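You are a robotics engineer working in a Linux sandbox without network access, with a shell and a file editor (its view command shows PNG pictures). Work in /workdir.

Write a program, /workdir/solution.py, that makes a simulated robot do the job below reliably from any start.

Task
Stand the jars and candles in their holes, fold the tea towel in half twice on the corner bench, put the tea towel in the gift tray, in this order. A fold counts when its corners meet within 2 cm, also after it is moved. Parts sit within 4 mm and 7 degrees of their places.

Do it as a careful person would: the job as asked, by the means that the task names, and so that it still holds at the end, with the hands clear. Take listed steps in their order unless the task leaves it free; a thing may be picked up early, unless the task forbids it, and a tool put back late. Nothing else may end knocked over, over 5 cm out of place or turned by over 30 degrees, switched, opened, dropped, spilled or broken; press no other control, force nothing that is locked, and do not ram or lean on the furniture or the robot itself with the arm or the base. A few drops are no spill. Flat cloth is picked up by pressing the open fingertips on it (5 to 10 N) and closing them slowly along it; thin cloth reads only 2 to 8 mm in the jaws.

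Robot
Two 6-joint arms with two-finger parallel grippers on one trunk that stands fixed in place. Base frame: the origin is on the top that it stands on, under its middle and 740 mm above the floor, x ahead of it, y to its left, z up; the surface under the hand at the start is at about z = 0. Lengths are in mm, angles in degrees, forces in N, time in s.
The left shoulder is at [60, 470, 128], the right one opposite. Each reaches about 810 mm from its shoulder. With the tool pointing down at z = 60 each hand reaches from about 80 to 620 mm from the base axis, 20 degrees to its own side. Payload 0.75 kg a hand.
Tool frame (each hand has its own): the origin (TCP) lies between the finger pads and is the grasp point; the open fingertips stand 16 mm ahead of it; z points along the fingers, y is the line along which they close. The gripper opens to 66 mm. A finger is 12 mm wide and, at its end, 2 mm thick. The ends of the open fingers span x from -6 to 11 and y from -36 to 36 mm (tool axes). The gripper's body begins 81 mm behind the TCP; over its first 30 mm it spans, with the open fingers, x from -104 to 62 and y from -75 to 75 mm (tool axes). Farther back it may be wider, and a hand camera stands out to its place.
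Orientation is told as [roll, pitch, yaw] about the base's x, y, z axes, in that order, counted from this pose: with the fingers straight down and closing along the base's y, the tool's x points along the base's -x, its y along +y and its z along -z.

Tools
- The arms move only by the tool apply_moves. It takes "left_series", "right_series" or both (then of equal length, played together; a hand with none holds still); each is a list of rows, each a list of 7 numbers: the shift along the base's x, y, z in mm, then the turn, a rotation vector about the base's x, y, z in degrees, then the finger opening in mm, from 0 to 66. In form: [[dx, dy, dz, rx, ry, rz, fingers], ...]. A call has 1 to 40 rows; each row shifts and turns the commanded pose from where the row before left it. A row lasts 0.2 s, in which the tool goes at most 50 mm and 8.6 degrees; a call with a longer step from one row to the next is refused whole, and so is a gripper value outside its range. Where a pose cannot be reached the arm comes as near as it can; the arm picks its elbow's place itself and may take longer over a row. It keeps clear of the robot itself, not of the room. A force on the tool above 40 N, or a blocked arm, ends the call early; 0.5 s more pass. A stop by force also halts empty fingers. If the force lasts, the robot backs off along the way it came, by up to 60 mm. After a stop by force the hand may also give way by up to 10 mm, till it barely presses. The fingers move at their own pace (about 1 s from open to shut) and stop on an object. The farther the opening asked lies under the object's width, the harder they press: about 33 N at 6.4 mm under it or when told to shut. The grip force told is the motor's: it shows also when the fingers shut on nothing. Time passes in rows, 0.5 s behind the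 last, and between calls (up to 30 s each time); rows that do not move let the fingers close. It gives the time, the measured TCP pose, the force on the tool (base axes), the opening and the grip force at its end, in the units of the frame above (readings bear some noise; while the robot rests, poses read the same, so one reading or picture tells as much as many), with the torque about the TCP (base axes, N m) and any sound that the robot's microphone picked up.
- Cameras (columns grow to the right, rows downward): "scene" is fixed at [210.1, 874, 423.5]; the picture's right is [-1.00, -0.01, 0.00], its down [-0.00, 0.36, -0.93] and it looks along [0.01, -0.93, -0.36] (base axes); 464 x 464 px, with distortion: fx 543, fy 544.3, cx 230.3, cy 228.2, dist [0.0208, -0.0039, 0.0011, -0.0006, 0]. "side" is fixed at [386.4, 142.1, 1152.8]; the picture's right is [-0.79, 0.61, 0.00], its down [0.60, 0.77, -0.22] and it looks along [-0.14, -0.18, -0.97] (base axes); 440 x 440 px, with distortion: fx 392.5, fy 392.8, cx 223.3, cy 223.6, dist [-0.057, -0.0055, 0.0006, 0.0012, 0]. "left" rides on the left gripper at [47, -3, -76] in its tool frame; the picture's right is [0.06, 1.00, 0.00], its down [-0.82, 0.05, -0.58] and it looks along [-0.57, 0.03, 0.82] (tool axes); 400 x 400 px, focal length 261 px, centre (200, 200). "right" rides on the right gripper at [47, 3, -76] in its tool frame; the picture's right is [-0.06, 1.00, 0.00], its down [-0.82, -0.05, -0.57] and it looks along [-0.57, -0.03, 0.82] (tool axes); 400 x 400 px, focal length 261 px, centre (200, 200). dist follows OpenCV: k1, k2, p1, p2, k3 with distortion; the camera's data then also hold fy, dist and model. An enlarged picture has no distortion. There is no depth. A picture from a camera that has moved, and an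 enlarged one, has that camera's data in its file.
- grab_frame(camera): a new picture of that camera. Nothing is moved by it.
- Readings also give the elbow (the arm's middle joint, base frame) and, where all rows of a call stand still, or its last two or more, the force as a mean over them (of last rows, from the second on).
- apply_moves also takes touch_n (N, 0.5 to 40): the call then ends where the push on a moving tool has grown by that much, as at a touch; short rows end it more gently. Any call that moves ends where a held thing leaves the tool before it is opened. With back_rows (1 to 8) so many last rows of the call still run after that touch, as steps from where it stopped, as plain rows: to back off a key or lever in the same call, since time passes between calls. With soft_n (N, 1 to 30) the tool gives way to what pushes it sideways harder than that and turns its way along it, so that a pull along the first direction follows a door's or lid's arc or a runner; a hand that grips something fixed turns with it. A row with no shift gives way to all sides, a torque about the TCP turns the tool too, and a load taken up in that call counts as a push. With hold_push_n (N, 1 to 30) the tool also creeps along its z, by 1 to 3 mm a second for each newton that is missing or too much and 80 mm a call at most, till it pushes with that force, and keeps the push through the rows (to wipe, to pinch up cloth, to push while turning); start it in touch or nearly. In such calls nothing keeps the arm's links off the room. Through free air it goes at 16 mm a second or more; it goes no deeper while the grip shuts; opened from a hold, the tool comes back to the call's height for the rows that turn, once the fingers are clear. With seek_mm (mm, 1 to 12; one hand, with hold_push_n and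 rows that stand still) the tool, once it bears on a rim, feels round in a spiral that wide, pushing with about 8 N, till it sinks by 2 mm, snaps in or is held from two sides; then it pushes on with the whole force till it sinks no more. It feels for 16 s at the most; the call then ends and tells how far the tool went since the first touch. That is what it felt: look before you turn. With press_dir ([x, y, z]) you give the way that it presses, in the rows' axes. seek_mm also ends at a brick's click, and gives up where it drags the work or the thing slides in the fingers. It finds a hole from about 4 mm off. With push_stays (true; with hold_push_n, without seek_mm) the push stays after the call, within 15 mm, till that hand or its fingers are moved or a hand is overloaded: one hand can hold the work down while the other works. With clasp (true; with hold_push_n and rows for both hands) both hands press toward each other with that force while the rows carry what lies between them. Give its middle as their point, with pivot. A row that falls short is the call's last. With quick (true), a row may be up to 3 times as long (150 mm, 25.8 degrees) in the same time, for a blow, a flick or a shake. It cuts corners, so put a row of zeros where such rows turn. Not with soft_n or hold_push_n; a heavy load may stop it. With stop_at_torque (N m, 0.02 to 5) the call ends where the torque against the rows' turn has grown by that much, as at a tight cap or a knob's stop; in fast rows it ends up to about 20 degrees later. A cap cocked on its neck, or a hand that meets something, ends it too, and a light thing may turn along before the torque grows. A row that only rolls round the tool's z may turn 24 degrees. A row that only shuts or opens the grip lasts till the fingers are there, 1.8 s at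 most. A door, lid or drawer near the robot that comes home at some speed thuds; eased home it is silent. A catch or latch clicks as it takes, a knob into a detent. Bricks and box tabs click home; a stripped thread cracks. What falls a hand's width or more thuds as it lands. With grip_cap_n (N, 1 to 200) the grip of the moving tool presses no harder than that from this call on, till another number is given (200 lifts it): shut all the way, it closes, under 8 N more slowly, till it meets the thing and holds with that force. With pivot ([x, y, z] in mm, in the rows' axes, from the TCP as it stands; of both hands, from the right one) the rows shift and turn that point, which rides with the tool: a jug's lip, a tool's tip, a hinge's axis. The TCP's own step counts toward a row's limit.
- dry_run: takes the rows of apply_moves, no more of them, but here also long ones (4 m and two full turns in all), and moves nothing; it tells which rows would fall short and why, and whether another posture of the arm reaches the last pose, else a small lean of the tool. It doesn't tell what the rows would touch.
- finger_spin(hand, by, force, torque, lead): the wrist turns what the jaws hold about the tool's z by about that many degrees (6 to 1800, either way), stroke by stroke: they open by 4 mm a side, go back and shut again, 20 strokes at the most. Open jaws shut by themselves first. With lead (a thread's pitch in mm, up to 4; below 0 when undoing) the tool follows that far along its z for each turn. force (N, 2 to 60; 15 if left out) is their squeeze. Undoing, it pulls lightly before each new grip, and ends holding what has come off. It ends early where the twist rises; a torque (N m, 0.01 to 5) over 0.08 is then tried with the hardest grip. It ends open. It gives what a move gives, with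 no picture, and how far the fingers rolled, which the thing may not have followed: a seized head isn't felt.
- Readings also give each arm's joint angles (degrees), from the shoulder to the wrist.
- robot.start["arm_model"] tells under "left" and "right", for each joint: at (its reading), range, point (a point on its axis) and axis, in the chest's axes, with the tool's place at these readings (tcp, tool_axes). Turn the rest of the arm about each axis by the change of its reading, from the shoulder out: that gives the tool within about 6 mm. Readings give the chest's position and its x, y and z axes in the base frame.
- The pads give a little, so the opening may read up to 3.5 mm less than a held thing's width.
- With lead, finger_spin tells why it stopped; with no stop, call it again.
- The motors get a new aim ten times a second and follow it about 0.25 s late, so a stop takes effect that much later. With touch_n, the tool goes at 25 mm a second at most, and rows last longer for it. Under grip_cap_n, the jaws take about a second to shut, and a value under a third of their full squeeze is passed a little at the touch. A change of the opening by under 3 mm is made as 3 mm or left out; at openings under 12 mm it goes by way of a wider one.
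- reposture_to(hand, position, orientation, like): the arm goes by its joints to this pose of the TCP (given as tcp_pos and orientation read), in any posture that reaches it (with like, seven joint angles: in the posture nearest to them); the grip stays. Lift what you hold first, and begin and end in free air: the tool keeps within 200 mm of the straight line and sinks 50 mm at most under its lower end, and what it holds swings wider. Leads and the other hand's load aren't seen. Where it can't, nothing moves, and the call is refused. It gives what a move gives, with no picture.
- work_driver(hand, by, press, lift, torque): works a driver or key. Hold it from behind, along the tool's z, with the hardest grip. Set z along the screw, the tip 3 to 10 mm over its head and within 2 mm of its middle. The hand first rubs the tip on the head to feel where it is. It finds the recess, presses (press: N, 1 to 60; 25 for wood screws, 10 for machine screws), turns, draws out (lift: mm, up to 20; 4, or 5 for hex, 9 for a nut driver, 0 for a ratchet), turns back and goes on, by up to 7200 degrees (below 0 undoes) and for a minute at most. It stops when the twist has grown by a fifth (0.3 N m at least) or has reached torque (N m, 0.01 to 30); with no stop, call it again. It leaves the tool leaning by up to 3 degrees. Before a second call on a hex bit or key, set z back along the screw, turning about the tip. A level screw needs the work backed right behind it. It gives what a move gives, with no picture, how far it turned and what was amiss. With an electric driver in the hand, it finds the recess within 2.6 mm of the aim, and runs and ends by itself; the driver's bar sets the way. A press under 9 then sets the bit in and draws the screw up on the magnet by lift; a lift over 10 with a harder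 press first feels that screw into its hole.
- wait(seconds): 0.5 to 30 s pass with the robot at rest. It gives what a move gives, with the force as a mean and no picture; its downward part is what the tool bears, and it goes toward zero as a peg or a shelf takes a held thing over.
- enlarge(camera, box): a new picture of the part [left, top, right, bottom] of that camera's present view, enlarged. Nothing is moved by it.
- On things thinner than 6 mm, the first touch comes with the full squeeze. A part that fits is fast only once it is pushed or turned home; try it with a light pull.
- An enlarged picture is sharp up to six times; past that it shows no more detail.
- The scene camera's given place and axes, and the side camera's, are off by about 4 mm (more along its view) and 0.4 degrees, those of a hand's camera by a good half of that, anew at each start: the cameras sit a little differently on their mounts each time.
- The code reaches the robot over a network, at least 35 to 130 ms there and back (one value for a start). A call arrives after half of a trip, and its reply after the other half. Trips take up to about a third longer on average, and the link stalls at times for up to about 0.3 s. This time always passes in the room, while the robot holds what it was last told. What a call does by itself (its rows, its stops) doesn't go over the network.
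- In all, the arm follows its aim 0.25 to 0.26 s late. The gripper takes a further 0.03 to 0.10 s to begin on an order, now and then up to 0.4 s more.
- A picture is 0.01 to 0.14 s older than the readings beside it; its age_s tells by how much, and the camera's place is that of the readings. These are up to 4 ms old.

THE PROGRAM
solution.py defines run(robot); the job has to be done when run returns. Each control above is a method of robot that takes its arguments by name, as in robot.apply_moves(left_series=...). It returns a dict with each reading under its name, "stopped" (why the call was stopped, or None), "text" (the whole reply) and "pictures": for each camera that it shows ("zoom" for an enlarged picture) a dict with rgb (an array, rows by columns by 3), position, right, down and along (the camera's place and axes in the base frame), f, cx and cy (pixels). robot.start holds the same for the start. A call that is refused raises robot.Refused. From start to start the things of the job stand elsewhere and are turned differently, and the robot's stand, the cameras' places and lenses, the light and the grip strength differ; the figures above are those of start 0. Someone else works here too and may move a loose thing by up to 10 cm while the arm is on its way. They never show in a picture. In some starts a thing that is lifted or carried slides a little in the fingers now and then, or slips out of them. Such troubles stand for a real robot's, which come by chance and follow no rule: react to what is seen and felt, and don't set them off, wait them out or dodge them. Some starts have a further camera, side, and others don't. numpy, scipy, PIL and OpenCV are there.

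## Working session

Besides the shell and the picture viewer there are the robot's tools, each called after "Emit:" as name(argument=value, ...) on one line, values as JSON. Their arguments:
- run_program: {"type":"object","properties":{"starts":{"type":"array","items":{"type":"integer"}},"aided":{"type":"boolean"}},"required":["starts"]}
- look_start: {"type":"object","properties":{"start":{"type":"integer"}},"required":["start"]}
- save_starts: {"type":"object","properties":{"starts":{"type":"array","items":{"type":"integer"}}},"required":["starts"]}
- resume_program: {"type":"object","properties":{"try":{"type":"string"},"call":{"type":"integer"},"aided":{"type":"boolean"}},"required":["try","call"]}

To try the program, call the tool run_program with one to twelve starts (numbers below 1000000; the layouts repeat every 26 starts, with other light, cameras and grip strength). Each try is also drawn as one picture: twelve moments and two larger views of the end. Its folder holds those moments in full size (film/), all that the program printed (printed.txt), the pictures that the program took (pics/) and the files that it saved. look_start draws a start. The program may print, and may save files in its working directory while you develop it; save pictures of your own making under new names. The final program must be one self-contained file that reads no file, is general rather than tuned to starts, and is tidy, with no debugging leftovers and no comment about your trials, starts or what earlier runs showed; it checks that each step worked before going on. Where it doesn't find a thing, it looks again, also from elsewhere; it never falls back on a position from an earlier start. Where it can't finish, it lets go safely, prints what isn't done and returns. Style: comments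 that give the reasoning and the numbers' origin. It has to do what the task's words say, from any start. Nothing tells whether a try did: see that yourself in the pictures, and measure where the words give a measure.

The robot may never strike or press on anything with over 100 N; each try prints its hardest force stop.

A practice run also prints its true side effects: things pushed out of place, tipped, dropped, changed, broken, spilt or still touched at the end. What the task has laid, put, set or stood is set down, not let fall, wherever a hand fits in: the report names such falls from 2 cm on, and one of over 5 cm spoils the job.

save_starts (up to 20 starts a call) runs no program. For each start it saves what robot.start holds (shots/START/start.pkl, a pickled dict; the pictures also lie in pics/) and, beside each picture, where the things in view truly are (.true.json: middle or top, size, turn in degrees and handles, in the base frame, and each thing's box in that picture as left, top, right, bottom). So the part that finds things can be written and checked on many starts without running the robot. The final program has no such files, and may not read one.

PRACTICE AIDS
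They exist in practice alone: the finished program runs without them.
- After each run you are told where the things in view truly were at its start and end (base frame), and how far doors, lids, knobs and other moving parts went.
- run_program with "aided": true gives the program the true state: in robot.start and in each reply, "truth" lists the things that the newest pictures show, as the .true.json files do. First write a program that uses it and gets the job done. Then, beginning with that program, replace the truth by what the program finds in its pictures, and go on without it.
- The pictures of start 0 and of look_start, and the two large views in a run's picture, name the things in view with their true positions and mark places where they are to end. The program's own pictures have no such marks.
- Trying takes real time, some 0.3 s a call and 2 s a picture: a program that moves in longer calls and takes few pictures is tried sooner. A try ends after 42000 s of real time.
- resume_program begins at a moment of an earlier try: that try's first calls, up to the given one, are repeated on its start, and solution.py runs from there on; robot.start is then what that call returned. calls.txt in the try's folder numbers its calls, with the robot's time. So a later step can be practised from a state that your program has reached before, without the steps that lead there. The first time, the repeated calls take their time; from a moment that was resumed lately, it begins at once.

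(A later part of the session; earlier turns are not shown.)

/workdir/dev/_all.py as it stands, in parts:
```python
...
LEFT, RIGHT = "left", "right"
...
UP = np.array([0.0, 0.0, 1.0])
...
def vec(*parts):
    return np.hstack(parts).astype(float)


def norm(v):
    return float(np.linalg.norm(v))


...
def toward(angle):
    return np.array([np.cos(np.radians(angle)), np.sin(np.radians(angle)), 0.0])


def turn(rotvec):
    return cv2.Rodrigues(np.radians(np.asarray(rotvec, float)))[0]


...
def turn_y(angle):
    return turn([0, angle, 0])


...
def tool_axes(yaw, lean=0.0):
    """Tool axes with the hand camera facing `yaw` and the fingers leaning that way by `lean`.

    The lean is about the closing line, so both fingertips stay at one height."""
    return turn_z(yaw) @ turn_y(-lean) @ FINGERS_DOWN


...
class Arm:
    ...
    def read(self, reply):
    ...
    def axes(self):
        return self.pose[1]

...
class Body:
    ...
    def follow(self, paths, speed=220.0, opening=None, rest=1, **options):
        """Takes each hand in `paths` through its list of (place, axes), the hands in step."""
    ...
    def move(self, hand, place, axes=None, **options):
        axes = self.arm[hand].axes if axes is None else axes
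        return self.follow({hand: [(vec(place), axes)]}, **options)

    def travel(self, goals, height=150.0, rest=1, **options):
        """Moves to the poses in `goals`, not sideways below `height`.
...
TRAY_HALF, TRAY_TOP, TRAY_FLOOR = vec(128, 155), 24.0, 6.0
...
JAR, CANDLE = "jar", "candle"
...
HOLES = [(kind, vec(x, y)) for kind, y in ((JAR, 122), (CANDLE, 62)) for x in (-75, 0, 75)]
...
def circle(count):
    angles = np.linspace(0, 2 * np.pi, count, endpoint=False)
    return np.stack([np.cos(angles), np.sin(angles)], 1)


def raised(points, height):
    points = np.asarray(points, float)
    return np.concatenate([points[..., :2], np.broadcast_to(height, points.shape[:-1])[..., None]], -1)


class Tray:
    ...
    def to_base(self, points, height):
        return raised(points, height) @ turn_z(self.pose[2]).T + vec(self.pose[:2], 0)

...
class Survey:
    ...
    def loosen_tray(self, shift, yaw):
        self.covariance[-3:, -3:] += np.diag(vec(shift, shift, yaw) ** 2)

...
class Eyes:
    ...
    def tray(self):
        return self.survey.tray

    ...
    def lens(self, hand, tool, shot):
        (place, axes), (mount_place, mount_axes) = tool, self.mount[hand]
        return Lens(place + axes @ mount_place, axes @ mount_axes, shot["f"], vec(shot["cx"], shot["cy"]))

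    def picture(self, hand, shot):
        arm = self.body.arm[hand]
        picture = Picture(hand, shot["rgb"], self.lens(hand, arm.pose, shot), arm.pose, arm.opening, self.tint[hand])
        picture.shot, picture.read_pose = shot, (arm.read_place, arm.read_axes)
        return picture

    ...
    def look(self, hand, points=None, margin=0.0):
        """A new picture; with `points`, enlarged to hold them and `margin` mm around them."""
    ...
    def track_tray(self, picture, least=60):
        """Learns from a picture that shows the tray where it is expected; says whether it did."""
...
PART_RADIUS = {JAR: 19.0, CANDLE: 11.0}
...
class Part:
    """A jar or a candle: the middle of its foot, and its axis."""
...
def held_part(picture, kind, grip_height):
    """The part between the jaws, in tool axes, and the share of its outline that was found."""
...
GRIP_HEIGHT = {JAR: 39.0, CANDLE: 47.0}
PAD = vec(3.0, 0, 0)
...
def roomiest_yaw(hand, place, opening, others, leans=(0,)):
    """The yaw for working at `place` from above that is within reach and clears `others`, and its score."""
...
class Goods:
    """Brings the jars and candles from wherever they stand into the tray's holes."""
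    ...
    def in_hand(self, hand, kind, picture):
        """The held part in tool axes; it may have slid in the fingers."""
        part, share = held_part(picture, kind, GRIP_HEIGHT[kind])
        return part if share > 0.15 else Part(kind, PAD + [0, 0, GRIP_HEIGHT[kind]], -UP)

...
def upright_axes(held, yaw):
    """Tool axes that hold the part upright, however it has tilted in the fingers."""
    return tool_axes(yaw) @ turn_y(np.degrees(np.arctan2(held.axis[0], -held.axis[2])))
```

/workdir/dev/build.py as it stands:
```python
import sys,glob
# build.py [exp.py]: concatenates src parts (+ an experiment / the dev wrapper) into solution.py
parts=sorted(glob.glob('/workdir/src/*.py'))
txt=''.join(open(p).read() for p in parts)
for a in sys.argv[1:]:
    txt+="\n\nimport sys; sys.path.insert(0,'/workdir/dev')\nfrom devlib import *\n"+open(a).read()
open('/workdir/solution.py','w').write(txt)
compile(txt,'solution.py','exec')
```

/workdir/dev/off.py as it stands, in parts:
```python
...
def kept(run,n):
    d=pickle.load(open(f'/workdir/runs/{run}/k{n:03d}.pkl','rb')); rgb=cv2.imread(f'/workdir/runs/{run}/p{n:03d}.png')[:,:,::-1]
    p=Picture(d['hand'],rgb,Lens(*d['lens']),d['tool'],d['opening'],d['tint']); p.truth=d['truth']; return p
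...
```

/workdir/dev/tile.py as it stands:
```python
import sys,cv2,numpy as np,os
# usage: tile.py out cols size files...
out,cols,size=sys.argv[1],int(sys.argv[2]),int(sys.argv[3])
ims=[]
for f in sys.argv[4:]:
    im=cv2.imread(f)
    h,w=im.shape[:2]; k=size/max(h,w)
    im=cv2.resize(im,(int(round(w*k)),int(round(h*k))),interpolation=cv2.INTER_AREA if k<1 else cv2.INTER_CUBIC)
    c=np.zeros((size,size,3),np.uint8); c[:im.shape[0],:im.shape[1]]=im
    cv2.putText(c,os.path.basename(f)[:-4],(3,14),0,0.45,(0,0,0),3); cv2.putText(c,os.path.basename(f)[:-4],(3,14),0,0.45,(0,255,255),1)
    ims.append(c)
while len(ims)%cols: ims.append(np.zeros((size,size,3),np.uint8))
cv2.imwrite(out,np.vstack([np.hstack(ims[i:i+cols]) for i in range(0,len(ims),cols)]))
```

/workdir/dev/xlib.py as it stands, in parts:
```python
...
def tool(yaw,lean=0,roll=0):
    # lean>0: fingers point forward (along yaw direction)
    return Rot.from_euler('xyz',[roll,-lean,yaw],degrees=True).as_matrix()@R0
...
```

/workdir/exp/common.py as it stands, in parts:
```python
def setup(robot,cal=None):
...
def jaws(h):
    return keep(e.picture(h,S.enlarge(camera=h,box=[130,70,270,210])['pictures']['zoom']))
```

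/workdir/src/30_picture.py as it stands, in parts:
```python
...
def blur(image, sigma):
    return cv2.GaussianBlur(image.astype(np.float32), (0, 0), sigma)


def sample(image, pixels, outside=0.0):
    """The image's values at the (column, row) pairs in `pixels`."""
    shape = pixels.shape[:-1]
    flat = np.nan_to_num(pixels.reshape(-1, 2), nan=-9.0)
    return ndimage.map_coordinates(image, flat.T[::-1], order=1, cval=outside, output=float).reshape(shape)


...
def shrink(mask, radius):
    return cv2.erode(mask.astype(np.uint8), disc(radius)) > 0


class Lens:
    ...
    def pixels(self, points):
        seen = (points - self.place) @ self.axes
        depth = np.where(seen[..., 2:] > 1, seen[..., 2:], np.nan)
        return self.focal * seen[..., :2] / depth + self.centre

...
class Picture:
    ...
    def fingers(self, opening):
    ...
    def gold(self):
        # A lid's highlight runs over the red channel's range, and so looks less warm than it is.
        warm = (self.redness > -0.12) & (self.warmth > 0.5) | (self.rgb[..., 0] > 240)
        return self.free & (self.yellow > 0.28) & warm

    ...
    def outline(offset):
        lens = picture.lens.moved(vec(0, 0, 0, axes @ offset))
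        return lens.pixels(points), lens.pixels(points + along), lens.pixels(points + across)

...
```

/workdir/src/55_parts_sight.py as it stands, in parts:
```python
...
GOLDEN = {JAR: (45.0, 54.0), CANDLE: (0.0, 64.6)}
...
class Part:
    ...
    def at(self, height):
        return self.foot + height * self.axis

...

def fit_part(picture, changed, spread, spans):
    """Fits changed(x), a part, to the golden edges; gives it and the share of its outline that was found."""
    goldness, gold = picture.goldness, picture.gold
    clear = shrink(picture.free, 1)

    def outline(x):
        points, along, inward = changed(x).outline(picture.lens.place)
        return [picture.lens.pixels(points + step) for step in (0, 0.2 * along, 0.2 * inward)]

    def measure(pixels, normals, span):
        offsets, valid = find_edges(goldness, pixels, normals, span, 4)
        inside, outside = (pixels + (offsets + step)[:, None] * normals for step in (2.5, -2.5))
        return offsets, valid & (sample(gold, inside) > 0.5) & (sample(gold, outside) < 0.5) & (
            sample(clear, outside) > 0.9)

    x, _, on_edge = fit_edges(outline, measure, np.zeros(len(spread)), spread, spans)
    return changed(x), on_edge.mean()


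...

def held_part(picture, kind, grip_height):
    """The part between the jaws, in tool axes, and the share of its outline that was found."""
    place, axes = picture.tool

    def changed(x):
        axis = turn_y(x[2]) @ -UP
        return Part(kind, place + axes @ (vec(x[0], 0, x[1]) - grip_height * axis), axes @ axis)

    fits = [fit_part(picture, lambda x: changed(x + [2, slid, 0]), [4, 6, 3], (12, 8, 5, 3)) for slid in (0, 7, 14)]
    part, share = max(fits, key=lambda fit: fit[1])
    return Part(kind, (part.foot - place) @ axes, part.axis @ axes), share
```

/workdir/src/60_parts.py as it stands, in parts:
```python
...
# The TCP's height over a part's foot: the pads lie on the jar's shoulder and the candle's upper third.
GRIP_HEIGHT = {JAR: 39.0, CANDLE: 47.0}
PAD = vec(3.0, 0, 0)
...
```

```bash
cd /workdir; d=runs/029_start2; awk '/>> pick \(True, .right/{f=1} f{print; n++} n>44{exit}' $d/log.txt | cut -c1-175 | sed 's/apply right_=//; s/{.camera.: .right.}//'; cat > dev/sel.sh <<'E'
#!/bin/bash
# sel.sh run pattern first count cols size : montage of pictures whose log line matches
d=/workdir/runs/$1; f=$(grep " pic " $d/log.txt | grep -E "$2" | awk '{printf "'$d'/p%03d.png\n",$3}' | tail -n +$3 | head -$4); python3 /workdir/dev/tile.py /workdir/viz/a.png ${5:-4} ${6:-350} $f
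E
chmod +x dev/sel.sh; dev/sel.sh 029_start2 insert 1 8
```

```text
>> pick (True, 'right', 'candle') calls 43 51
#52 t=84.8 12 r [354.9, -214.3, 122.2] [-1.3, -11.2, 44.3] F[-0.1, 1.3, 1.9] o20.5 g33.2
#53 pic 19  insert
>> track_tray (True, array([ 312.3, -303.7,  285.5])) calls 53 53
>> in_hand (array([ 4.9, -0. , 44.7]), array([  1.5,  -0. , -57. ])) calls 53 53
#54 t=86.4 4 r [357.2, -216.1, 88.1] [-2.1, -9.5, 44.5] F[0.6, -0.3, 1.6] o20.5 g32.9
#55 pic 20  insert
>> track_tray (True, array([ 312.3, -303.6,  285.5])) calls 55 55
>> in_hand (array([ 4.9,  0. , 44.8]), array([  1.4,   0. , -57. ])) calls 55 55
#56 t=88.5 6 r [356.4, -213.6, 72.5] [-1.9, -9.7, 44.5] F[-1.0, -2.4, 12.7] o20.5 g32.8
#57 t=91.2 10 r [362.6, -208.8, 72.4] [-1.3, -1.1, 44.4] F[-8.0, -6.2, 16.1] o20.3 g32.9
#58 t=93.0 6 r [366.9, -205.8, 70.9] [-1.4, -2.8, 44.6] F[-3.0, -3.1, 29.8] o20.3 g32.5
#59 t=94.4 4 r [366.4, -206.2, 92.2] [-1.3, -2.4, 44.6] F[-0.6, -0.3, -3.7] o20.3 g33.3
#60 t=95.6 3 r [357.3, -215.0, 120.7] [-2.1, -9.4, 44.7] F[5.7, 4.6, 0.5] o20.3 g32.8
#61 pic 21  insert
>> track_tray (True, array([ 312.5, -303.9,  285.5])) calls 61 61
>> in_hand (array([10.2,  0. , 42.5]), array([ -7.1,   0. , -56.6])) calls 61 61
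#62 t=97.3 4 r [357.7, -214.0, 87.8] [-2.5, -18.3, 45.0] F[4.1, 4.6, -0.8] o20.3 g32.9
#63 pic 22  insert
>> track_tray (True, array([ 312.2, -303.6,  285.5])) calls 63 63
>> in_hand (array([10.2, -0. , 42.1]), array([ -6.5,  -0. , -56.6])) calls 63 63
#64 t=99.4 6 r [356.5, -212.7, 70.9] [-2.4, -18.0, 44.8] F[-1.3, -2.0, 11.0] o20.3 g32.5
#65 t=102.0 10 r [359.3, -211.3, 60.1] [-1.9, -8.0, 44.5] F[-4.7, -4.0, -1.3] o20.3 g32.9
#66 t=103.5 4 r [359.7, -210.3, 52.8] [-1.7, -8.2, 44.5] F[-3.9, -3.4, 19.9] o20.3 g32.8
#67 t=104.5 2 r [359.8, -210.3, 52.9] [-1.7, -8.2, 44.5] F[-0.6, -0.4, 6.1] o20.3 g33.1
#68 t=105.5 1 r [359.2, -210.4, 51.9] [-1.5, -8.2, 44.5] F[1.4, 2.1, 2.7] o38.2 g0.1
#69 t=107.1 5 r [359.3, -210.9, 122.6] [-1.7, -8.3, 44.4] F[-0.4, 0.2, -4.1] o38.2 g0.1
>> insert (True, 'candle') calls 51 69
#70 t=109.0 6 r [388.0, -291.2, 230.7] [-1.2, 13.2, 33.1] F[-6.1, -3.0, -3.7] o66.0 g0.1
#71 pic 23  look_at_holes
>> track_tray (True, array([ 313.2, -303.1,  285.3])) calls 71 71
>> look_at_holes [None, None, None, None, None, None] calls 69 71
#72 t=111.2 apply left_s=7 l [352.8, 306.0, 295.0] [-3.3, 14.2, -41.3] F[-5.8, 2.7, -4.3] o66.0 g0.0
#73 pic 24 {'camera': 'left'} 
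#74 t=113.1 apply left_s=5 l [355.2, 323.5, 136.8] [-0.3, -1.2, -30.2] F[5.4, -3.4, 1.7] o66.0 g0.1
#75 pic 25 {'camera': 'left'} pick
#76 t=114.5 apply left_s=3 l [353.5, 323.6, 106.6] [-0.4, -1.2, -29.7] F[1.2, 0.4, 2.8] o66.0 g0.0
#77 pic 26 {'camera': 'left'} pick
#78 t=116.0 apply left_s=1 l [352.5, 323.4, 105.5] [-0.6, -1.1, -29.8] F[0.7, -0.1, 1.8] o42.1 g0.0
#79 t=117.8 apply left_s=5 l [353.6, 322.8, 55.8] [-0.5, -1.4, -29.7] F[1.2, 0.5, 3.1] o42.1 g0.1
#80 t=119.0 apply left_s=1 l [353.6, 323.2, 54.0] [-0.2, -1.2, -29.6] F[0.8, -0.9, 13.8] o20.5 g33.1
#81 t=120.7 apply left_s=5 l [353.5, 324.8, 129.8] [-0.3, -1.5, -30.2] F[0.5, -0.5, -3.7] o20.5 g32.4
>> pick (True, 'left', 'candle') calls 73 81
#82 t=123.7 apply left_s=12 l [170.4, 32.9, 81.5] [-0.5, -1.8, -75.3] F[0.3, -0.8, 3.1] o20.3 g33.2
#83 pic 27 {'camera': 'left'} put_down
```

View /workdir/viz/a.png

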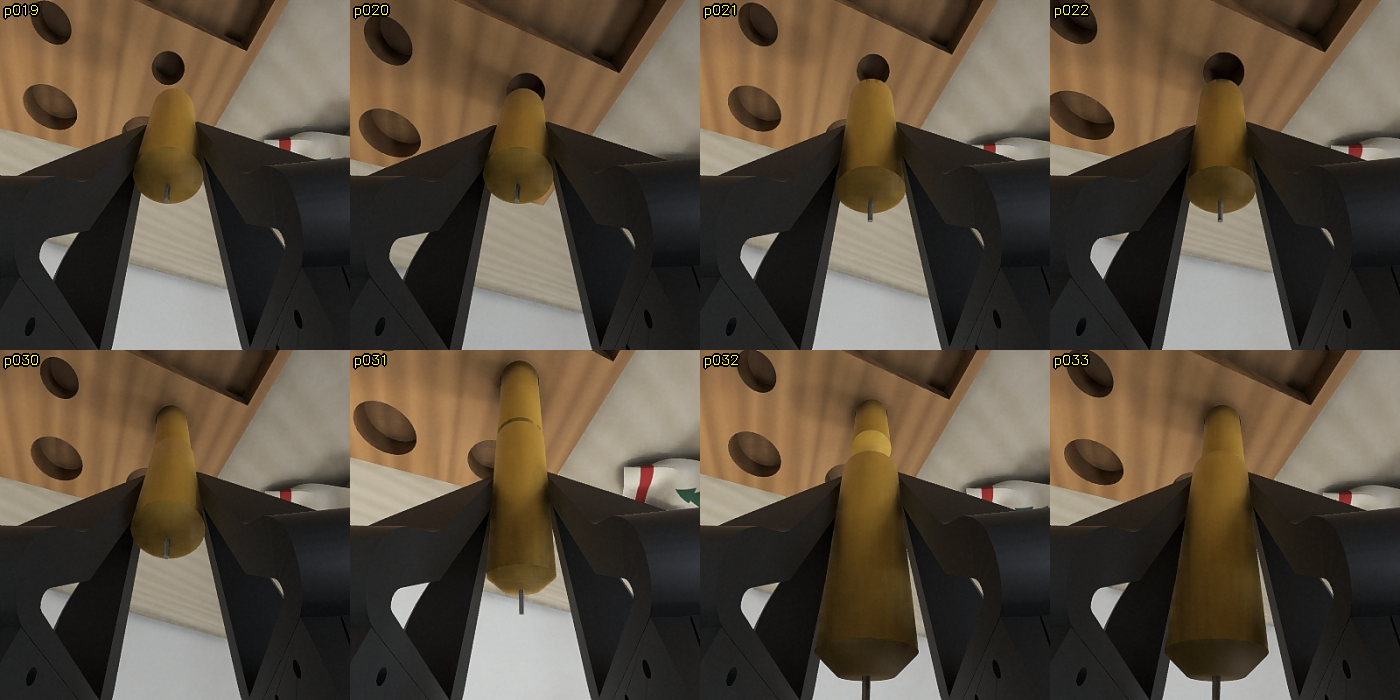

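```bash
cd /workdir; grep ">> pick (True, 'right'" runs/029_start9/log.txt | head -6; cat > exp/e7.py <<'E'
def run(robot):
    setup(robot,'029_start9'); G=Goods(b,e); kind=CANDLE if R.opening<28 else JAR; radius=PART_RADIUS[kind]
    hole=HOLES[5 if kind==CANDLE else 2][1]; held=Part(kind,PAD+[0,0,GRIP_HEIGHT[kind]],-UP)
    yaw,_=roomiest_yaw(RIGHT,e.tray.to_base(hole,50),50,[],(0,10)); err=np.zeros(3)
    def pose(tilt,inside,height):
        A=turn(-tilt*toward(low-90))@upright_axes(held,yaw); edge=upright_axes(held,yaw).T@toward(low)*radius+held.foot
        return e.tray.to_base(hole,TRAY_TOP+height)+err+(radius-inside)*toward(low)-A@edge,A
    depth=lambda:(R.place+R.axes@held.foot)[2]-TRAY_TOP
    low=yaw+90; b.travel({RIGHT:pose(0,0,40)},height=165); e.survey.loosen_tray(5,2); e.track_tray(e.look(RIGHT),25)
    for name,T,side,er in (('direct',0,90,1.5),('roll',9,90,2.5),('lean',9,180,2.5)):
        low=yaw+side; dip=radius*np.sin(np.radians(T)); ins=3 if T else 0; out=[]
        for k in range(8):
            err=np.zeros(3); b.move(RIGHT,*pose(T,ins,30),speed=90); b.move(RIGHT,*pose(T,ins,14),speed=70)
            pic=e.look(RIGHT); e.survey.loosen_tray(2,.5); ok=e.track_tray(pic,25); held=G.in_hand(RIGHT,kind,pic); err=er*toward(yaw+45*k)
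            if T:
                b.follow({RIGHT:[pose(T,ins,5),pose(T,ins,-dip-1)]},speed=25,bearing=True); f=R.force[2]
                b.follow({RIGHT:[pose(T,-2,-dip-1.5),pose(T/2,-2,-dip-2),pose(0,-1,-7)]},speed=12,bearing=True)
            else:
                b.follow({RIGHT:[pose(0,0,5),pose(0,0,-7)]},speed=25,bearing=True); f=R.force[2]
            d=depth(); good=d<-4
            if good:
                b.move(RIGHT,*pose(0,0,-20),speed=30,bearing=True); d2=depth(); b.move(RIGHT,R.place,bearing=True); b.fingers([RIGHT],[2*radius+10]); err*=0
                b.move(RIGHT,e.tray.to_base(hole,6+GRIP_HEIGHT[kind])-tool_axes(yaw)@PAD,tool_axes(yaw),speed=30); b.fingers([RIGHT],[0]); held=Part(kind,PAD+[0,0,GRIP_HEIGHT[kind]],-UP)
            out.append('%d:%s%.0f/%s F%.0f'%(45*k,'' if ok else 'X',d,'%.0f'%d2 if good else 'MISS',f)); b.move(RIGHT,R.place+28*UP,speed=60)
        print(kind,name,' '.join(out))
E
python3 dev/build.py exp/common.py exp/e7.py
```

```text
>> pick (True, 'right', 'jar') calls 43 51
>> pick (True, 'right', 'candle') calls 80 88
>> pick (True, 'right', 'jar') calls 117 125
>> pick (True, 'right', 'candle') calls 154 162
>> pick (True, 'right', 'jar') calls 191 199
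>> pick (True, 'right', 'candle') calls 228 236
```

Emit:
resume_program(try="runs/029_start9", call=51, aided=true)

```text
start 9: the program ran to its end; ended at 386 s after 238 calls; force stops 0; side effects: gift jam0 is still touched; picture: runs/030_start9/film.png
truly, at the start (base frame, mm): gift tray middle [327.0, -303.0, 12.0], turned 157.0 degrees; jam jar middle [295.0, 294.0, 33.0], turned -171.0 degrees; jam jar middle [380.0, 270.0, 33.0], turned 83.0 degrees; jam jar middle [459.0, 285.0, 33.0], turned -93.0 degrees; beeswax candle middle [315.0, 240.0, 41.0], turned 51.0 degrees; beeswax candle middle [381.0, 221.0, 41.0], turned -93.0 degrees; beeswax candle middle [455.0, 217.0, 41.0], turned -93.0 degrees; tea towel middle [395.0, -54.0, 22.0], its own corners [[411.0, 55.0, 1.0], [348.0, -68.0, 1.0], [418.0, -162.0, 1.0], [480.0, 22.0, 1.0]], 23% lying open; corner bench top [350.0, -72.0, 0.0], turned -90.0 degrees; gift tray top [349.0, -250.0, 6.0], turned 157.0 degrees; plywood goods board middle [383.0, 257.0, 5.0], turned -93.0 degrees; green t-shirt middle [429.0, 460.0, 35.0], its own corners (two of the hem, then the upper outer ends) [[331.0, 438.0, 2.0], [421.0, 425.0, 1.0], [500.0, 389.0, 1.0], [394.0, 558.0, 1.0]], the middle of its top edge [526.0, 499.0, 8.0], 22% lying open
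truly, at the end (base frame, mm): gift tray middle [321.0, -304.0, 12.0], turned 157.0 degrees; jam jar middle [204.0, -388.0, 62.0], turned 14.0 degrees; jam jar middle [380.0, 270.0, 33.0], turned 83.0 degrees; jam jar middle [459.0, 285.0, 33.0], turned -93.0 degrees; beeswax candle middle [315.0, 240.0, 41.0], turned 51.0 degrees; beeswax candle middle [381.0, 221.0, 41.0], turned -93.0 degrees; beeswax candle middle [455.0, 217.0, 41.0], turned -93.0 degrees; tea towel middle [395.0, -54.0, 22.0], its own corners [[411.0, 55.0, 1.0], [348.0, -68.0, 1.0], [416.0, -164.0, 1.0], [480.0, 22.0, 1.0]], 22% lying open; corner bench top [350.0, -72.0, 0.0], turned -90.0 degrees; gift tray top [344.0, -252.0, 6.0], turned 157.0 degrees; plywood goods board middle [383.0, 257.0, 5.0], turned -93.0 degrees; green t-shirt middle [429.0, 460.0, 35.0], its own corners (two of the hem, then the upper outer ends) [[331.0, 438.0, 2.0], [421.0, 425.0, 1.0], [500.0, 389.0, 1.0], [394.0, 558.0, 1.0]], the middle of its top edge [526.0, 499.0, 8.0], 22% lying open
jar direct 0:-7/-19 F2 45:-7/-19 F2 90:-3/MISS F33 135:-1/MISS F31 180:-6/-18 F2 225:-6/-19 F2 270:-6/-19 F3 315:-9/-19 F1
jar roll 0:-7/-19 F1 45:-6/-19 F6 90:-6/-19 F11 135:-6/-19 F7 180:-7/-19 F11 225:-7/-19 F2 270:-7/-19 F2 315:-7/-18 F15
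jar lean 0:-8/-19 F1 45:-8/-19 F2 90:-2/MISS F13 135:-3/MISS F14 180:-6/-18 F10 225:-7/-19 F1 270:-7/-20 F2 315:-6/-19 F2
```

Emit:
resume_program(try="runs/029_start9", call=88, aided=true)

```text
start 9: the program ran to its end; ended at 428 s after 243 calls; force stops 0; side effects: none; picture: runs/031_start9/film.png
truly, at the start (base frame, mm): gift tray middle [327.0, -303.0, 12.0], turned 157.0 degrees; jam jar middle [295.0, 294.0, 33.0], turned -171.0 degrees; jam jar middle [380.0, 270.0, 33.0], turned 83.0 degrees; jam jar middle [459.0, 285.0, 33.0], turned -93.0 degrees; beeswax candle middle [315.0, 240.0, 41.0], turned 51.0 degrees; beeswax candle middle [381.0, 221.0, 41.0], turned -93.0 degrees; beeswax candle middle [455.0, 217.0, 41.0], turned -93.0 degrees; tea towel middle [395.0, -54.0, 22.0], its own corners [[411.0, 55.0, 1.0], [348.0, -68.0, 1.0], [418.0, -162.0, 1.0], [480.0, 22.0, 1.0]], 23% lying open; corner bench top [350.0, -72.0, 0.0], turned -90.0 degrees; gift tray top [349.0, -250.0, 6.0], turned 157.0 degrees; plywood goods board middle [383.0, 257.0, 5.0], turned -93.0 degrees; green t-shirt middle [429.0, 460.0, 35.0], its own corners (two of the hem, then the upper outer ends) [[331.0, 438.0, 2.0], [421.0, 425.0, 1.0], [500.0, 389.0, 1.0], [394.0, 558.0, 1.0]], the middle of its top edge [526.0, 499.0, 8.0], 22% lying open
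truly, at the end (base frame, mm): gift tray middle [326.0, -303.0, 12.0], turned 157.0 degrees; jam jar middle [348.0, -445.0, 33.0], turned 84.0 degrees; jam jar middle [380.0, 270.0, 33.0], turned 83.0 degrees; jam jar middle [459.0, 285.0, 33.0], turned -93.0 degrees; beeswax candle middle [315.0, 240.0, 41.0], turned 51.0 degrees; beeswax candle middle [381.0, 221.0, 41.0], turned -93.0 degrees; beeswax candle middle [260.0, -364.0, 35.0], turned 92.0 degrees; tea towel middle [395.0, -54.0, 22.0], its own corners [[411.0, 55.0, 1.0], [348.0, -68.0, 1.0], [418.0, -162.0, 1.0], [480.0, 22.0, 1.0]], 23% lying open; corner bench top [350.0, -72.0, 0.0], turned -90.0 degrees; gift tray top [348.0, -251.0, 6.0], turned 157.0 degrees; plywood goods board middle [383.0, 257.0, 5.0], turned -93.0 degrees; green t-shirt middle [429.0, 460.0, 35.0], its own corners (two of the hem, then the upper outer ends) [[331.0, 438.0, 2.0], [421.0, 425.0, 1.0], [500.0, 389.0, 1.0], [394.0, 558.0, 1.0]], the middle of its top edge [526.0, 499.0, 8.0], 22% lying open
candle direct 0:-1/MISS F26 45:-8/-19 F3 90:-1/MISS F28 135:-7/-18 F3 180:-1/MISS F28 225:-6/-17 F3 270:-7/-13 F2 315:-7/-21 F3
candle roll 0:-6/-19 F2 45:-7/-17 F3 90:-6/-16 F4 135:-7/-20 F2 180:-7/-21 F2 225:-7/-19 F2 270:-6/-19 F3 315:-7/-20 F2
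candle lean 0:-7/-19 F2 45:-7/-20 F3 90:-7/-20 F4 135:-7/-20 F3 180:-7/-21 F3 225:-7/-19 F3 270:-7/-21 F4 315:-7/-20 F3
```

```bash
cd /workdir; dev/sel.sh 031_start9 pic 2 24 8 190; grep -n "TEXT" runs/031_start9/log.txt | head -3 | cut -c1-200; grep -o " o[0-9.]* g3[0-9.]*$" runs/031_start9/log.txt | awk '{printf "%s", $1}' | sed 's/o/ /g' | tr ' ' '\n' | awk 'NF{printf "%d ",$1}' | cut -c1-400
```

```text
58:   TEXT ['stopped in row 3 (right hand): the held thing left the tool; the commanded pose is now the measured one']
91:   TEXT ['stopped in row 3 (right hand): the held thing left the tool; the commanded pose is now the measured one']
```

View /workdir/viz/a.png

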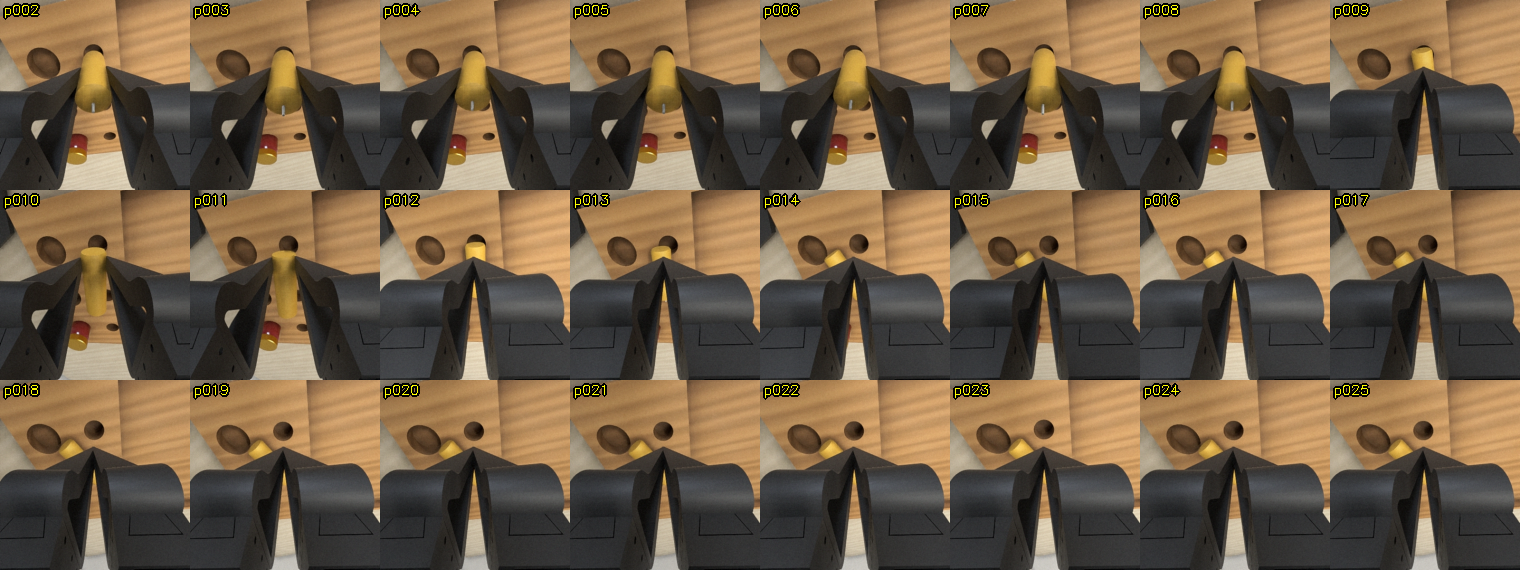

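```bash
cd /workdir; sed -i 's/GRIP_HEIGHT = {JAR: 39.0, CANDLE: 47.0}/GRIP_HEIGHT = {JAR: 39.0, CANDLE: 44.0}/' src/60_parts.py; cat > exp/e7.py <<'E'
def run(robot):
    setup(robot,'029_start9'); G=Goods(b,e); kind=CANDLE if R.opening<28 else JAR; radius=PART_RADIUS[kind]
    hole=HOLES[5 if kind==CANDLE else 2][1]; held=Part(kind,PAD+[0,0,GRIP_HEIGHT[kind]],-UP)
    yaw,_=roomiest_yaw(RIGHT,e.tray.to_base(hole,50),50,[],(0,10)); err=np.zeros(3)
    def pose(tilt,inside,height):
        A=turn(-tilt*toward(low-90))@upright_axes(held,yaw); edge=upright_axes(held,yaw).T@toward(low)*radius+held.foot
        return e.tray.to_base(hole,TRAY_TOP+height)+err+(radius-inside)*toward(low)-A@edge,A
    depth=lambda:(R.place+R.axes@held.foot)[2]-TRAY_TOP
    low=yaw+90; b.travel({RIGHT:pose(0,0,40)},height=165); e.survey.loosen_tray(5,2); e.track_tray(e.look(RIGHT),25)
    for name,T,side,er in (('roll',14,90,1.5),('roll',14,-90,2.5)):
        low=yaw+side; dip=radius*np.sin(np.radians(T)); ins=4; out=[]
        for k in range(8):
            err=np.zeros(3); b.move(RIGHT,*pose(T,ins,30),speed=90); b.move(RIGHT,*pose(T,ins,14),speed=70)
            pic=e.look(RIGHT); e.survey.loosen_tray(2,.5); ok=e.track_tray(pic,25); held=G.in_hand(RIGHT,kind,pic); err=er*toward(yaw+45*k)
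            b.follow({RIGHT:[pose(T,ins,5),pose(T,ins,-dip)]},speed=25,bearing=True); f=R.force[2]
            b.follow({RIGHT:[pose(T,-2,-dip-.5),pose(T/2,-2,-dip-1),pose(0,-1,-dip-3)]},speed=12,bearing=True); f2=R.force[2]
            d=depth(); pic=e.look(RIGHT); h2,sh=held_part(pic,kind,GRIP_HEIGHT[kind]); t1=np.degrees(h2.axis[0]-held.axis[0])
            st=b.move(RIGHT,*pose(0,0,-19),speed=20,bearing=True,touch_n=8); d2=depth(); pic=e.look(RIGHT); h3,sh=held_part(pic,kind,GRIP_HEIGHT[kind]); t2=np.degrees(h3.axis[0]-held.axis[0])
            tp=min([t for t in S.truth if 'candle' in t['name']],key=lambda t:norm(vec(t['centre'])-R.place))
            out.append('%d:%.0f/%.0f%s F%.0f,%.0f t%.0f,%.0f z%d'%(45*k,d,d2,'s' if st else '',f,f2,t1,t2,tp['foot_top_z'][0]))
            if tp['foot_top_z'][0]<9:
                b.move(RIGHT,R.place,bearing=True); b.fingers([RIGHT],[2*radius+10]); err*=0
                b.move(RIGHT,e.tray.to_base(hole,6+GRIP_HEIGHT[kind])-tool_axes(yaw)@PAD,tool_axes(yaw),speed=30); b.fingers([RIGHT],[0]); held=Part(kind,PAD+[0,0,GRIP_HEIGHT[kind]],-UP)
            b.move(RIGHT,R.place+28*UP,speed=60)
        print(kind,name,' | '.join(out))
E
python3 dev/build.py exp/common.py exp/e7.py
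```

```text
(no output)
```

Emit:
resume_program(try="runs/029_start9", call=88, aided=true)

```text
start 9: the program ran to its end; ended at 352 s after 198 calls; force stops 0; side effects: gift candle5 is still touched; picture: runs/032_start9/film.png
truly, at the start (base frame, mm): gift tray middle [327.0, -303.0, 12.0], turned 157.0 degrees; jam jar middle [295.0, 294.0, 33.0], turned -171.0 degrees; jam jar middle [380.0, 270.0, 33.0], turned 83.0 degrees; jam jar middle [459.0, 285.0, 33.0], turned -93.0 degrees; beeswax candle middle [315.0, 240.0, 41.0], turned 51.0 degrees; beeswax candle middle [381.0, 221.0, 41.0], turned -93.0 degrees; beeswax candle middle [455.0, 217.0, 41.0], turned -93.0 degrees; tea towel middle [395.0, -54.0, 22.0], its own corners [[411.0, 55.0, 1.0], [348.0, -68.0, 1.0], [418.0, -162.0, 1.0], [480.0, 22.0, 1.0]], 23% lying open; corner bench top [350.0, -72.0, 0.0], turned -90.0 degrees; gift tray top [349.0, -250.0, 6.0], turned 157.0 degrees; plywood goods board middle [383.0, 257.0, 5.0], turned -93.0 degrees; green t-shirt middle [429.0, 460.0, 35.0], its own corners (two of the hem, then the upper outer ends) [[331.0, 438.0, 2.0], [421.0, 425.0, 1.0], [500.0, 389.0, 1.0], [394.0, 558.0, 1.0]], the middle of its top edge [526.0, 499.0, 8.0], 22% lying open
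truly, at the end (base frame, mm): gift tray middle [338.0, -298.0, 12.0], turned 155.0 degrees; jam jar middle [355.0, -440.0, 33.0], turned 82.0 degrees; jam jar middle [380.0, 270.0, 33.0], turned 83.0 degrees; jam jar middle [459.0, 285.0, 33.0], turned -93.0 degrees; beeswax candle middle [315.0, 240.0, 41.0], turned 51.0 degrees; beeswax candle middle [381.0, 221.0, 41.0], turned -93.0 degrees; beeswax candle middle [245.0, -321.0, 90.0], turned 134.0 degrees; tea towel middle [395.0, -54.0, 22.0], its own corners [[411.0, 55.0, 1.0], [348.0, -68.0, 1.0], [425.0, -166.0, 1.0], [480.0, 22.0, 1.0]], 23% lying open; corner bench top [350.0, -72.0, 0.0], turned -90.0 degrees; gift tray top [362.0, -246.0, 6.0], turned 155.0 degrees; plywood goods board middle [383.0, 257.0, 5.0], turned -93.0 degrees; green t-shirt middle [429.0, 460.0, 35.0], its own corners (two of the hem, then the upper outer ends) [[331.0, 438.0, 2.0], [421.0, 425.0, 1.0], [500.0, 389.0, 1.0], [394.0, 558.0, 1.0]], the middle of its top edge [526.0, 499.0, 8.0], 22% lying open
candle roll 0:-5/-18s F8,-1 t2,3 z6 | 45:-4/-16s F8,1 t2,5 z6 | 90:-6/-15s F14,-0 t-0,1 z6 | 135:-5/-15s F18,-0 t0,1 z6 | 180:-5/-17s F9,-0 t1,4 z6 | 225:-4/-17s F2,0 t0,4 z6 | 270:-5/-16s F12,-0 t-1,3 z6 | 315:-5/-14s F23,-1 t0,3 z6
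candle roll 0:-5/-19 F3,-0 t0,4 z6 | 45:1/-1s F12,17 t-2,-2 z24 | 90:-6/-17s F12,-1 t0,2 z6 | 135:-4/-17 F3,-1 t1,6 z6 | 180:-5/-14s F3,-2 t-4,-0 z24 | 225:-6/-16s F4,-1 t1,4 z6 | 270:-5/-18s F4,-0 t2,4 z6 | 315:4/3s F23,20 t-2,4 z24
```

```bash
cd /workdir; python3 - <<'E'
p='src/30_picture.py'; s=open(p).read()
s=s.replace("return self.free & (self.yellow > 0.28) & warm","return (self.free | (self.light > 30)) & (self.yellow > 0.28) & warm")
open(p,'w').write(s)
p='src/55_parts_sight.py'; s=open(p).read()
s=s.replace("def fit_part(picture, changed, spread, spans):","def fit_part(picture, changed, spread, spans, held=False):")
s=s.replace("    clear = shrink(picture.free, 1)\n","    # The fingers may hide what lies beyond them, but not the outline of what is between them.\n    clear = shrink(picture.free, 1) | held\n")
s=s.replace("[4, 6, 3], (12, 8, 5, 3)) for slid in (0, 7, 14)]","[4, 6, 4], (12, 8, 5, 3), True)\n            for slid in (0, 7, 14)]")
open(p,'w').write(s)
E
cd dev; cat > t28.py <<'E'
from off import *
tiles=[]
for n in range(2,50):
    p=kept('032_start9',n); q,sh=held_part(p,CANDLE,44); f=p.tool[0]+p.tool[1]@q.foot
    t=min([t for t in p.truth if 'candle' in t['name']],key=lambda t:norm(vec(t['centre'])-p.tool[0]))
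    print('%.0f,%.0f t%.0f s%.1f dz%.0f'%(q.foot[0],q.foot[2],np.degrees(q.axis[0]),sh,f[2]+35-t['centre'][2]),end=' | ' if n%3!=1 else '\n')
    if n in(35,36,37,38,39,40):
        im=p.rgb[:,:,::-1].astype(np.uint8).copy()
        for u in p.lens.pixels(Part(CANDLE,f,p.tool[1]@q.axis).outline(p.lens.place)[0]): cv2.circle(im,tuple(u.round().astype(int).tolist()),1,(255,0,0),-1)
        tiles.append(im[40:340,80:320])
cv2.imwrite('/workdir/viz/a.png',np.hstack(tiles))
E
python3 t28.py
```

```text
3,44 t-1 s0.5 dz1 | 3,44 t-1 s0.5 dz0 | -1,43 t4 s0.5 dz1
-2,52 t3 s0.4 dz-7 | 1,41 t1 s0.4 dz2 | -3,42 t5 s0.5 dz2
4,47 t-2 s0.4 dz1 | 2,48 t-1 s0.5 dz-1 | 0,45 t3 s0.5 dz1
3,45 t-0 s0.5 dz2 | 2,47 t-0 s0.4 dz0 | -2,48 t3 s0.4 dz-1
5,44 t0 s0.6 dz4 | 3,45 t1 s0.6 dz0 | 0,44 t5 s0.4 dz2
4,45 t-1 s0.6 dz1 | 3,46 t-0 s0.6 dz0 | -2,46 t4 s0.5 dz0
4,46 t-2 s0.5 dz1 | 3,47 t-1 s0.6 dz-1 | -0,45 t3 s0.5 dz1
3,45 t-2 s0.5 dz1 | 1,45 t0 s0.4 dz1 | -2,46 t3 s0.4 dz-1
1,47 t-1 s0.5 dz1 | 2,47 t-1 s0.6 dz0 | -3,46 t4 s0.4 dz1
2,44 t-1 s0.6 dz0 | 2,45 t-2 s0.4 dz-1 | 2,45 t-4 s0.4 dz-3
2,44 t-3 s0.4 dz-1 | 1,44 t-1 s0.4 dz-1 | -3,43 t3 s0.3 dz-1
4,45 t-1 s0.7 dz1 | 4,43 t2 s0.7 dz3 | -0,44 t5 s0.5 dz2
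4,39 t3 s0.4 dz6 | -1,55 t3 s0.4 dz-10 | 3,43 t1 s0.7 dz2
3,43 t-0 s0.7 dz2 | 1,43 t2 s0.6 dz2 | -2,42 t6 s0.5 dz3
4,48 t-2 s0.5 dz-1 | 4,45 t1 s0.6 dz2 | 1,45 t5 s0.5 dz1
4,49 t-3 s0.4 dz-2 | 4,44 t2 s0.5 dz1 | 4,46 t-1 s0.4 dz-2
```

View /workdir/viz/a.png

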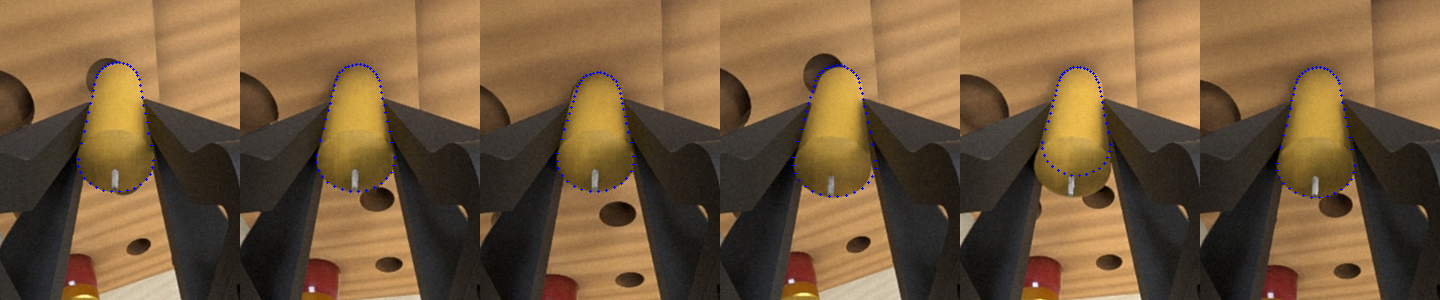

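```bash
cd /workdir
python3 - <<'E'
p='src/55_parts_sight.py'; s=open(p).read()
i=s.index('def held_part')
s=s[:i]+'''def outline_match(picture, gold, part):
    """1 where the part's outline has gold inside it and none outside, all the way round."""
    points, along, inward = part.outline(picture.lens.place, 8)
    pixels, ahead, inner = picture.lens.pixels(np.array([points, points + along, points + inward]))
    normals = (ahead - pixels)[:, ::-1] * [1, -1]
    normals *= 4 * np.sign(((inner - pixels) * normals).sum(1))[:, None] / np.linalg.norm(normals, axis=1)[:, None]
    inside, outside = sample(gold, np.array([pixels + normals, pixels - normals]))
    return np.mean(inside - outside)


def held_part(picture, kind, grip_height):
    """The part between the jaws, in tool axes, or None. It may have slid or swung about the pads."""
    place, axes = picture.tool
    gold = blur(picture.gold, 2.5)

    def changed(x):
        axis = turn_y(x[2]) @ -UP
        return Part(kind, place + axes @ (vec(x[0], 0, x[1]) - grip_height * axis), axes @ axis)

    def score(x):
        return outline_match(picture, gold, changed(x)) - 0.002 * abs(x[2]) - 0.002 * abs(x[1])

    best = max((vec(x, slid, swung) for x in range(-3, 10, 3) for slid in range(-9, 19, 3)
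                for swung in range(-42, 43, 6)), key=score)
    best = max((best + (x, slid, swung) for x in range(-2, 3) for slid in (-2, 0, 2) for swung in range(-4, 5, 2)),
               key=score)
    if score(best) < 0.45:
        return None
    part, _ = fit_part(picture, lambda x: changed(best + x), [1.5, 2, 2], (4, 3, 2), held=True)
    return Part(kind, (part.foot - place) @ axes, part.axis @ axes)


def golden_top(picture, part):
    """The share of the part's top that shows as gold."""
    spots = part.at(GOLDEN[part.kind][1]) + raised(np.vstack([circle(12) * 0.7, circle(6) * 0.35]), 0) * part.radius
    return sample(picture.gold, picture.lens.pixels(spots)).mean()
'''
open(p,'w').write(s)
E
cd dev; cat > t28.py <<'E'
from off import *
import re,time
for run,pat in (('032_start9','pic (\d+) '),('027_start2','pic (\d+) .*(held|over)'),('027_start6','pic (\d+) .*(held|over)'),('027_start21','pic (\d+) .*(held|over)')):
    o=[]; t0=time.time()
    for l in open(f'/workdir/runs/{run}/log.txt'):
        m=re.search(pat,l)
        if not m or (run[:3]=='032' and int(m[1])%3==1): continue
        p=kept(run,int(m[1])); t=min([t for t in p.truth if t['name'] in('jam jar','beeswax candle')],key=lambda t:norm(vec(t['centre'])-p.tool[0])); kind=JAR if 'jar' in t['name'] else CANDLE
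        q=held_part(p,kind,GRIP_HEIGHT[kind])
        if q is None: o.append('None'); continue
        c=p.tool[0]+p.tool[1]@q.at(q.height/2); a=p.tool[1]@q.axis
        o.append('%s%.0f/%.0f'%(p.hand[0]+kind[0],c[2]-t['centre'][2],np.degrees(np.arccos(a[2]))-t['tilt']))
    print(run,' '.join(o),'%.1f'%((time.time()-t0)/len(o)))
E
python3 t28.py 2>&1 | grep -v Syntax
```

```text
  for run,pat in (('032_start9','pic (\d+) '),('027_start2','pic (\d+) .*(held|over)'),('027_start6','pic (\d+) .*(held|over)'),('027_start21','pic (\d+) .*(held|over)')):
  for run,pat in (('032_start9','pic (\d+) '),('027_start2','pic (\d+) .*(held|over)'),('027_start6','pic (\d+) .*(held|over)'),('027_start21','pic (\d+) .*(held|over)')):
  for run,pat in (('032_start9','pic (\d+) '),('027_start2','pic (\d+) .*(held|over)'),('027_start6','pic (\d+) .*(held|over)'),('027_start21','pic (\d+) .*(held|over)')):
  for run,pat in (('032_start9','pic (\d+) '),('027_start2','pic (\d+) .*(held|over)'),('027_start6','pic (\d+) .*(held|over)'),('027_start21','pic (\d+) .*(held|over)')):
032_start9 rc1/-1 rc0/-1 rc3/2 rc3/1 rc2/-1 rc1/-2 rc2/-1 rc0/-0 rc2/-0 rc0/1 rc1/-1 rc1/-0 rc3/-1 rc1/0 rc1/-1 rc1/-1 rc0/1 rc1/-0 rc-1/0 rc-1/2 rc1/1 rc-0/-0 rc0/0 rc3/2 rc5/-2 rc4/-1 rc1/-1 rc1/1 rc0/1 rc2/1 rc-1/2 rc2/0 0.3
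027_start2 None lc1/0 None rc-1/-0 rc-0/0 rc-2/0 None lj-2/2 rj47/14 rj-3/8 rj-2/14 rj-3/19 None lc-1/0 rc55/14 rc3/2 rc2/-0 rc4/-1 None lj-2/1 rj48/14 rj-2/2 rj-1/2 rj-1/3 None lc-0/0 None rc-1/-0 rc1/-1 rc2/0 None lj-2/0 rj64/14 rj-2/7 rj-1/3 rj-2/23 0.3
027_start6 None lc4/0 None rc-3/-1 rc-1/-1 rc1/0 lj43/11 lj-2/18 rj52/10 rj-3/9 rj-2/7 rj-2/7 None lc3/-1 None rc-1/-0 rc2/-1 rc1/-1 None lj-0/0 rj46/15 rj-4/7 rj-0/1 rj-0/1 None lc3/1 None rc-2/0 rc1/-0 rc1/0 None lj-2/16 None rj-5/6 rj-1/13 rj0/1 0.3
027_start21 None lc2/1 None rc4/1 rc3/0 rc2/0 None lj-1/1 rj56/13 rj2/1 rj0/1 rj-1/4 None lc-1/-0 None rc6/-1 rc2/-0 rc2/2 None lj-1/4 None rj3/6 rj-1/2 rj-2/-4 None lc-12/5 None rc8/1 rc4/1 rc3/1 lj49/13 lj-1/-1 None rj3/3 rj-2/11 rj-2/2 0.3
```

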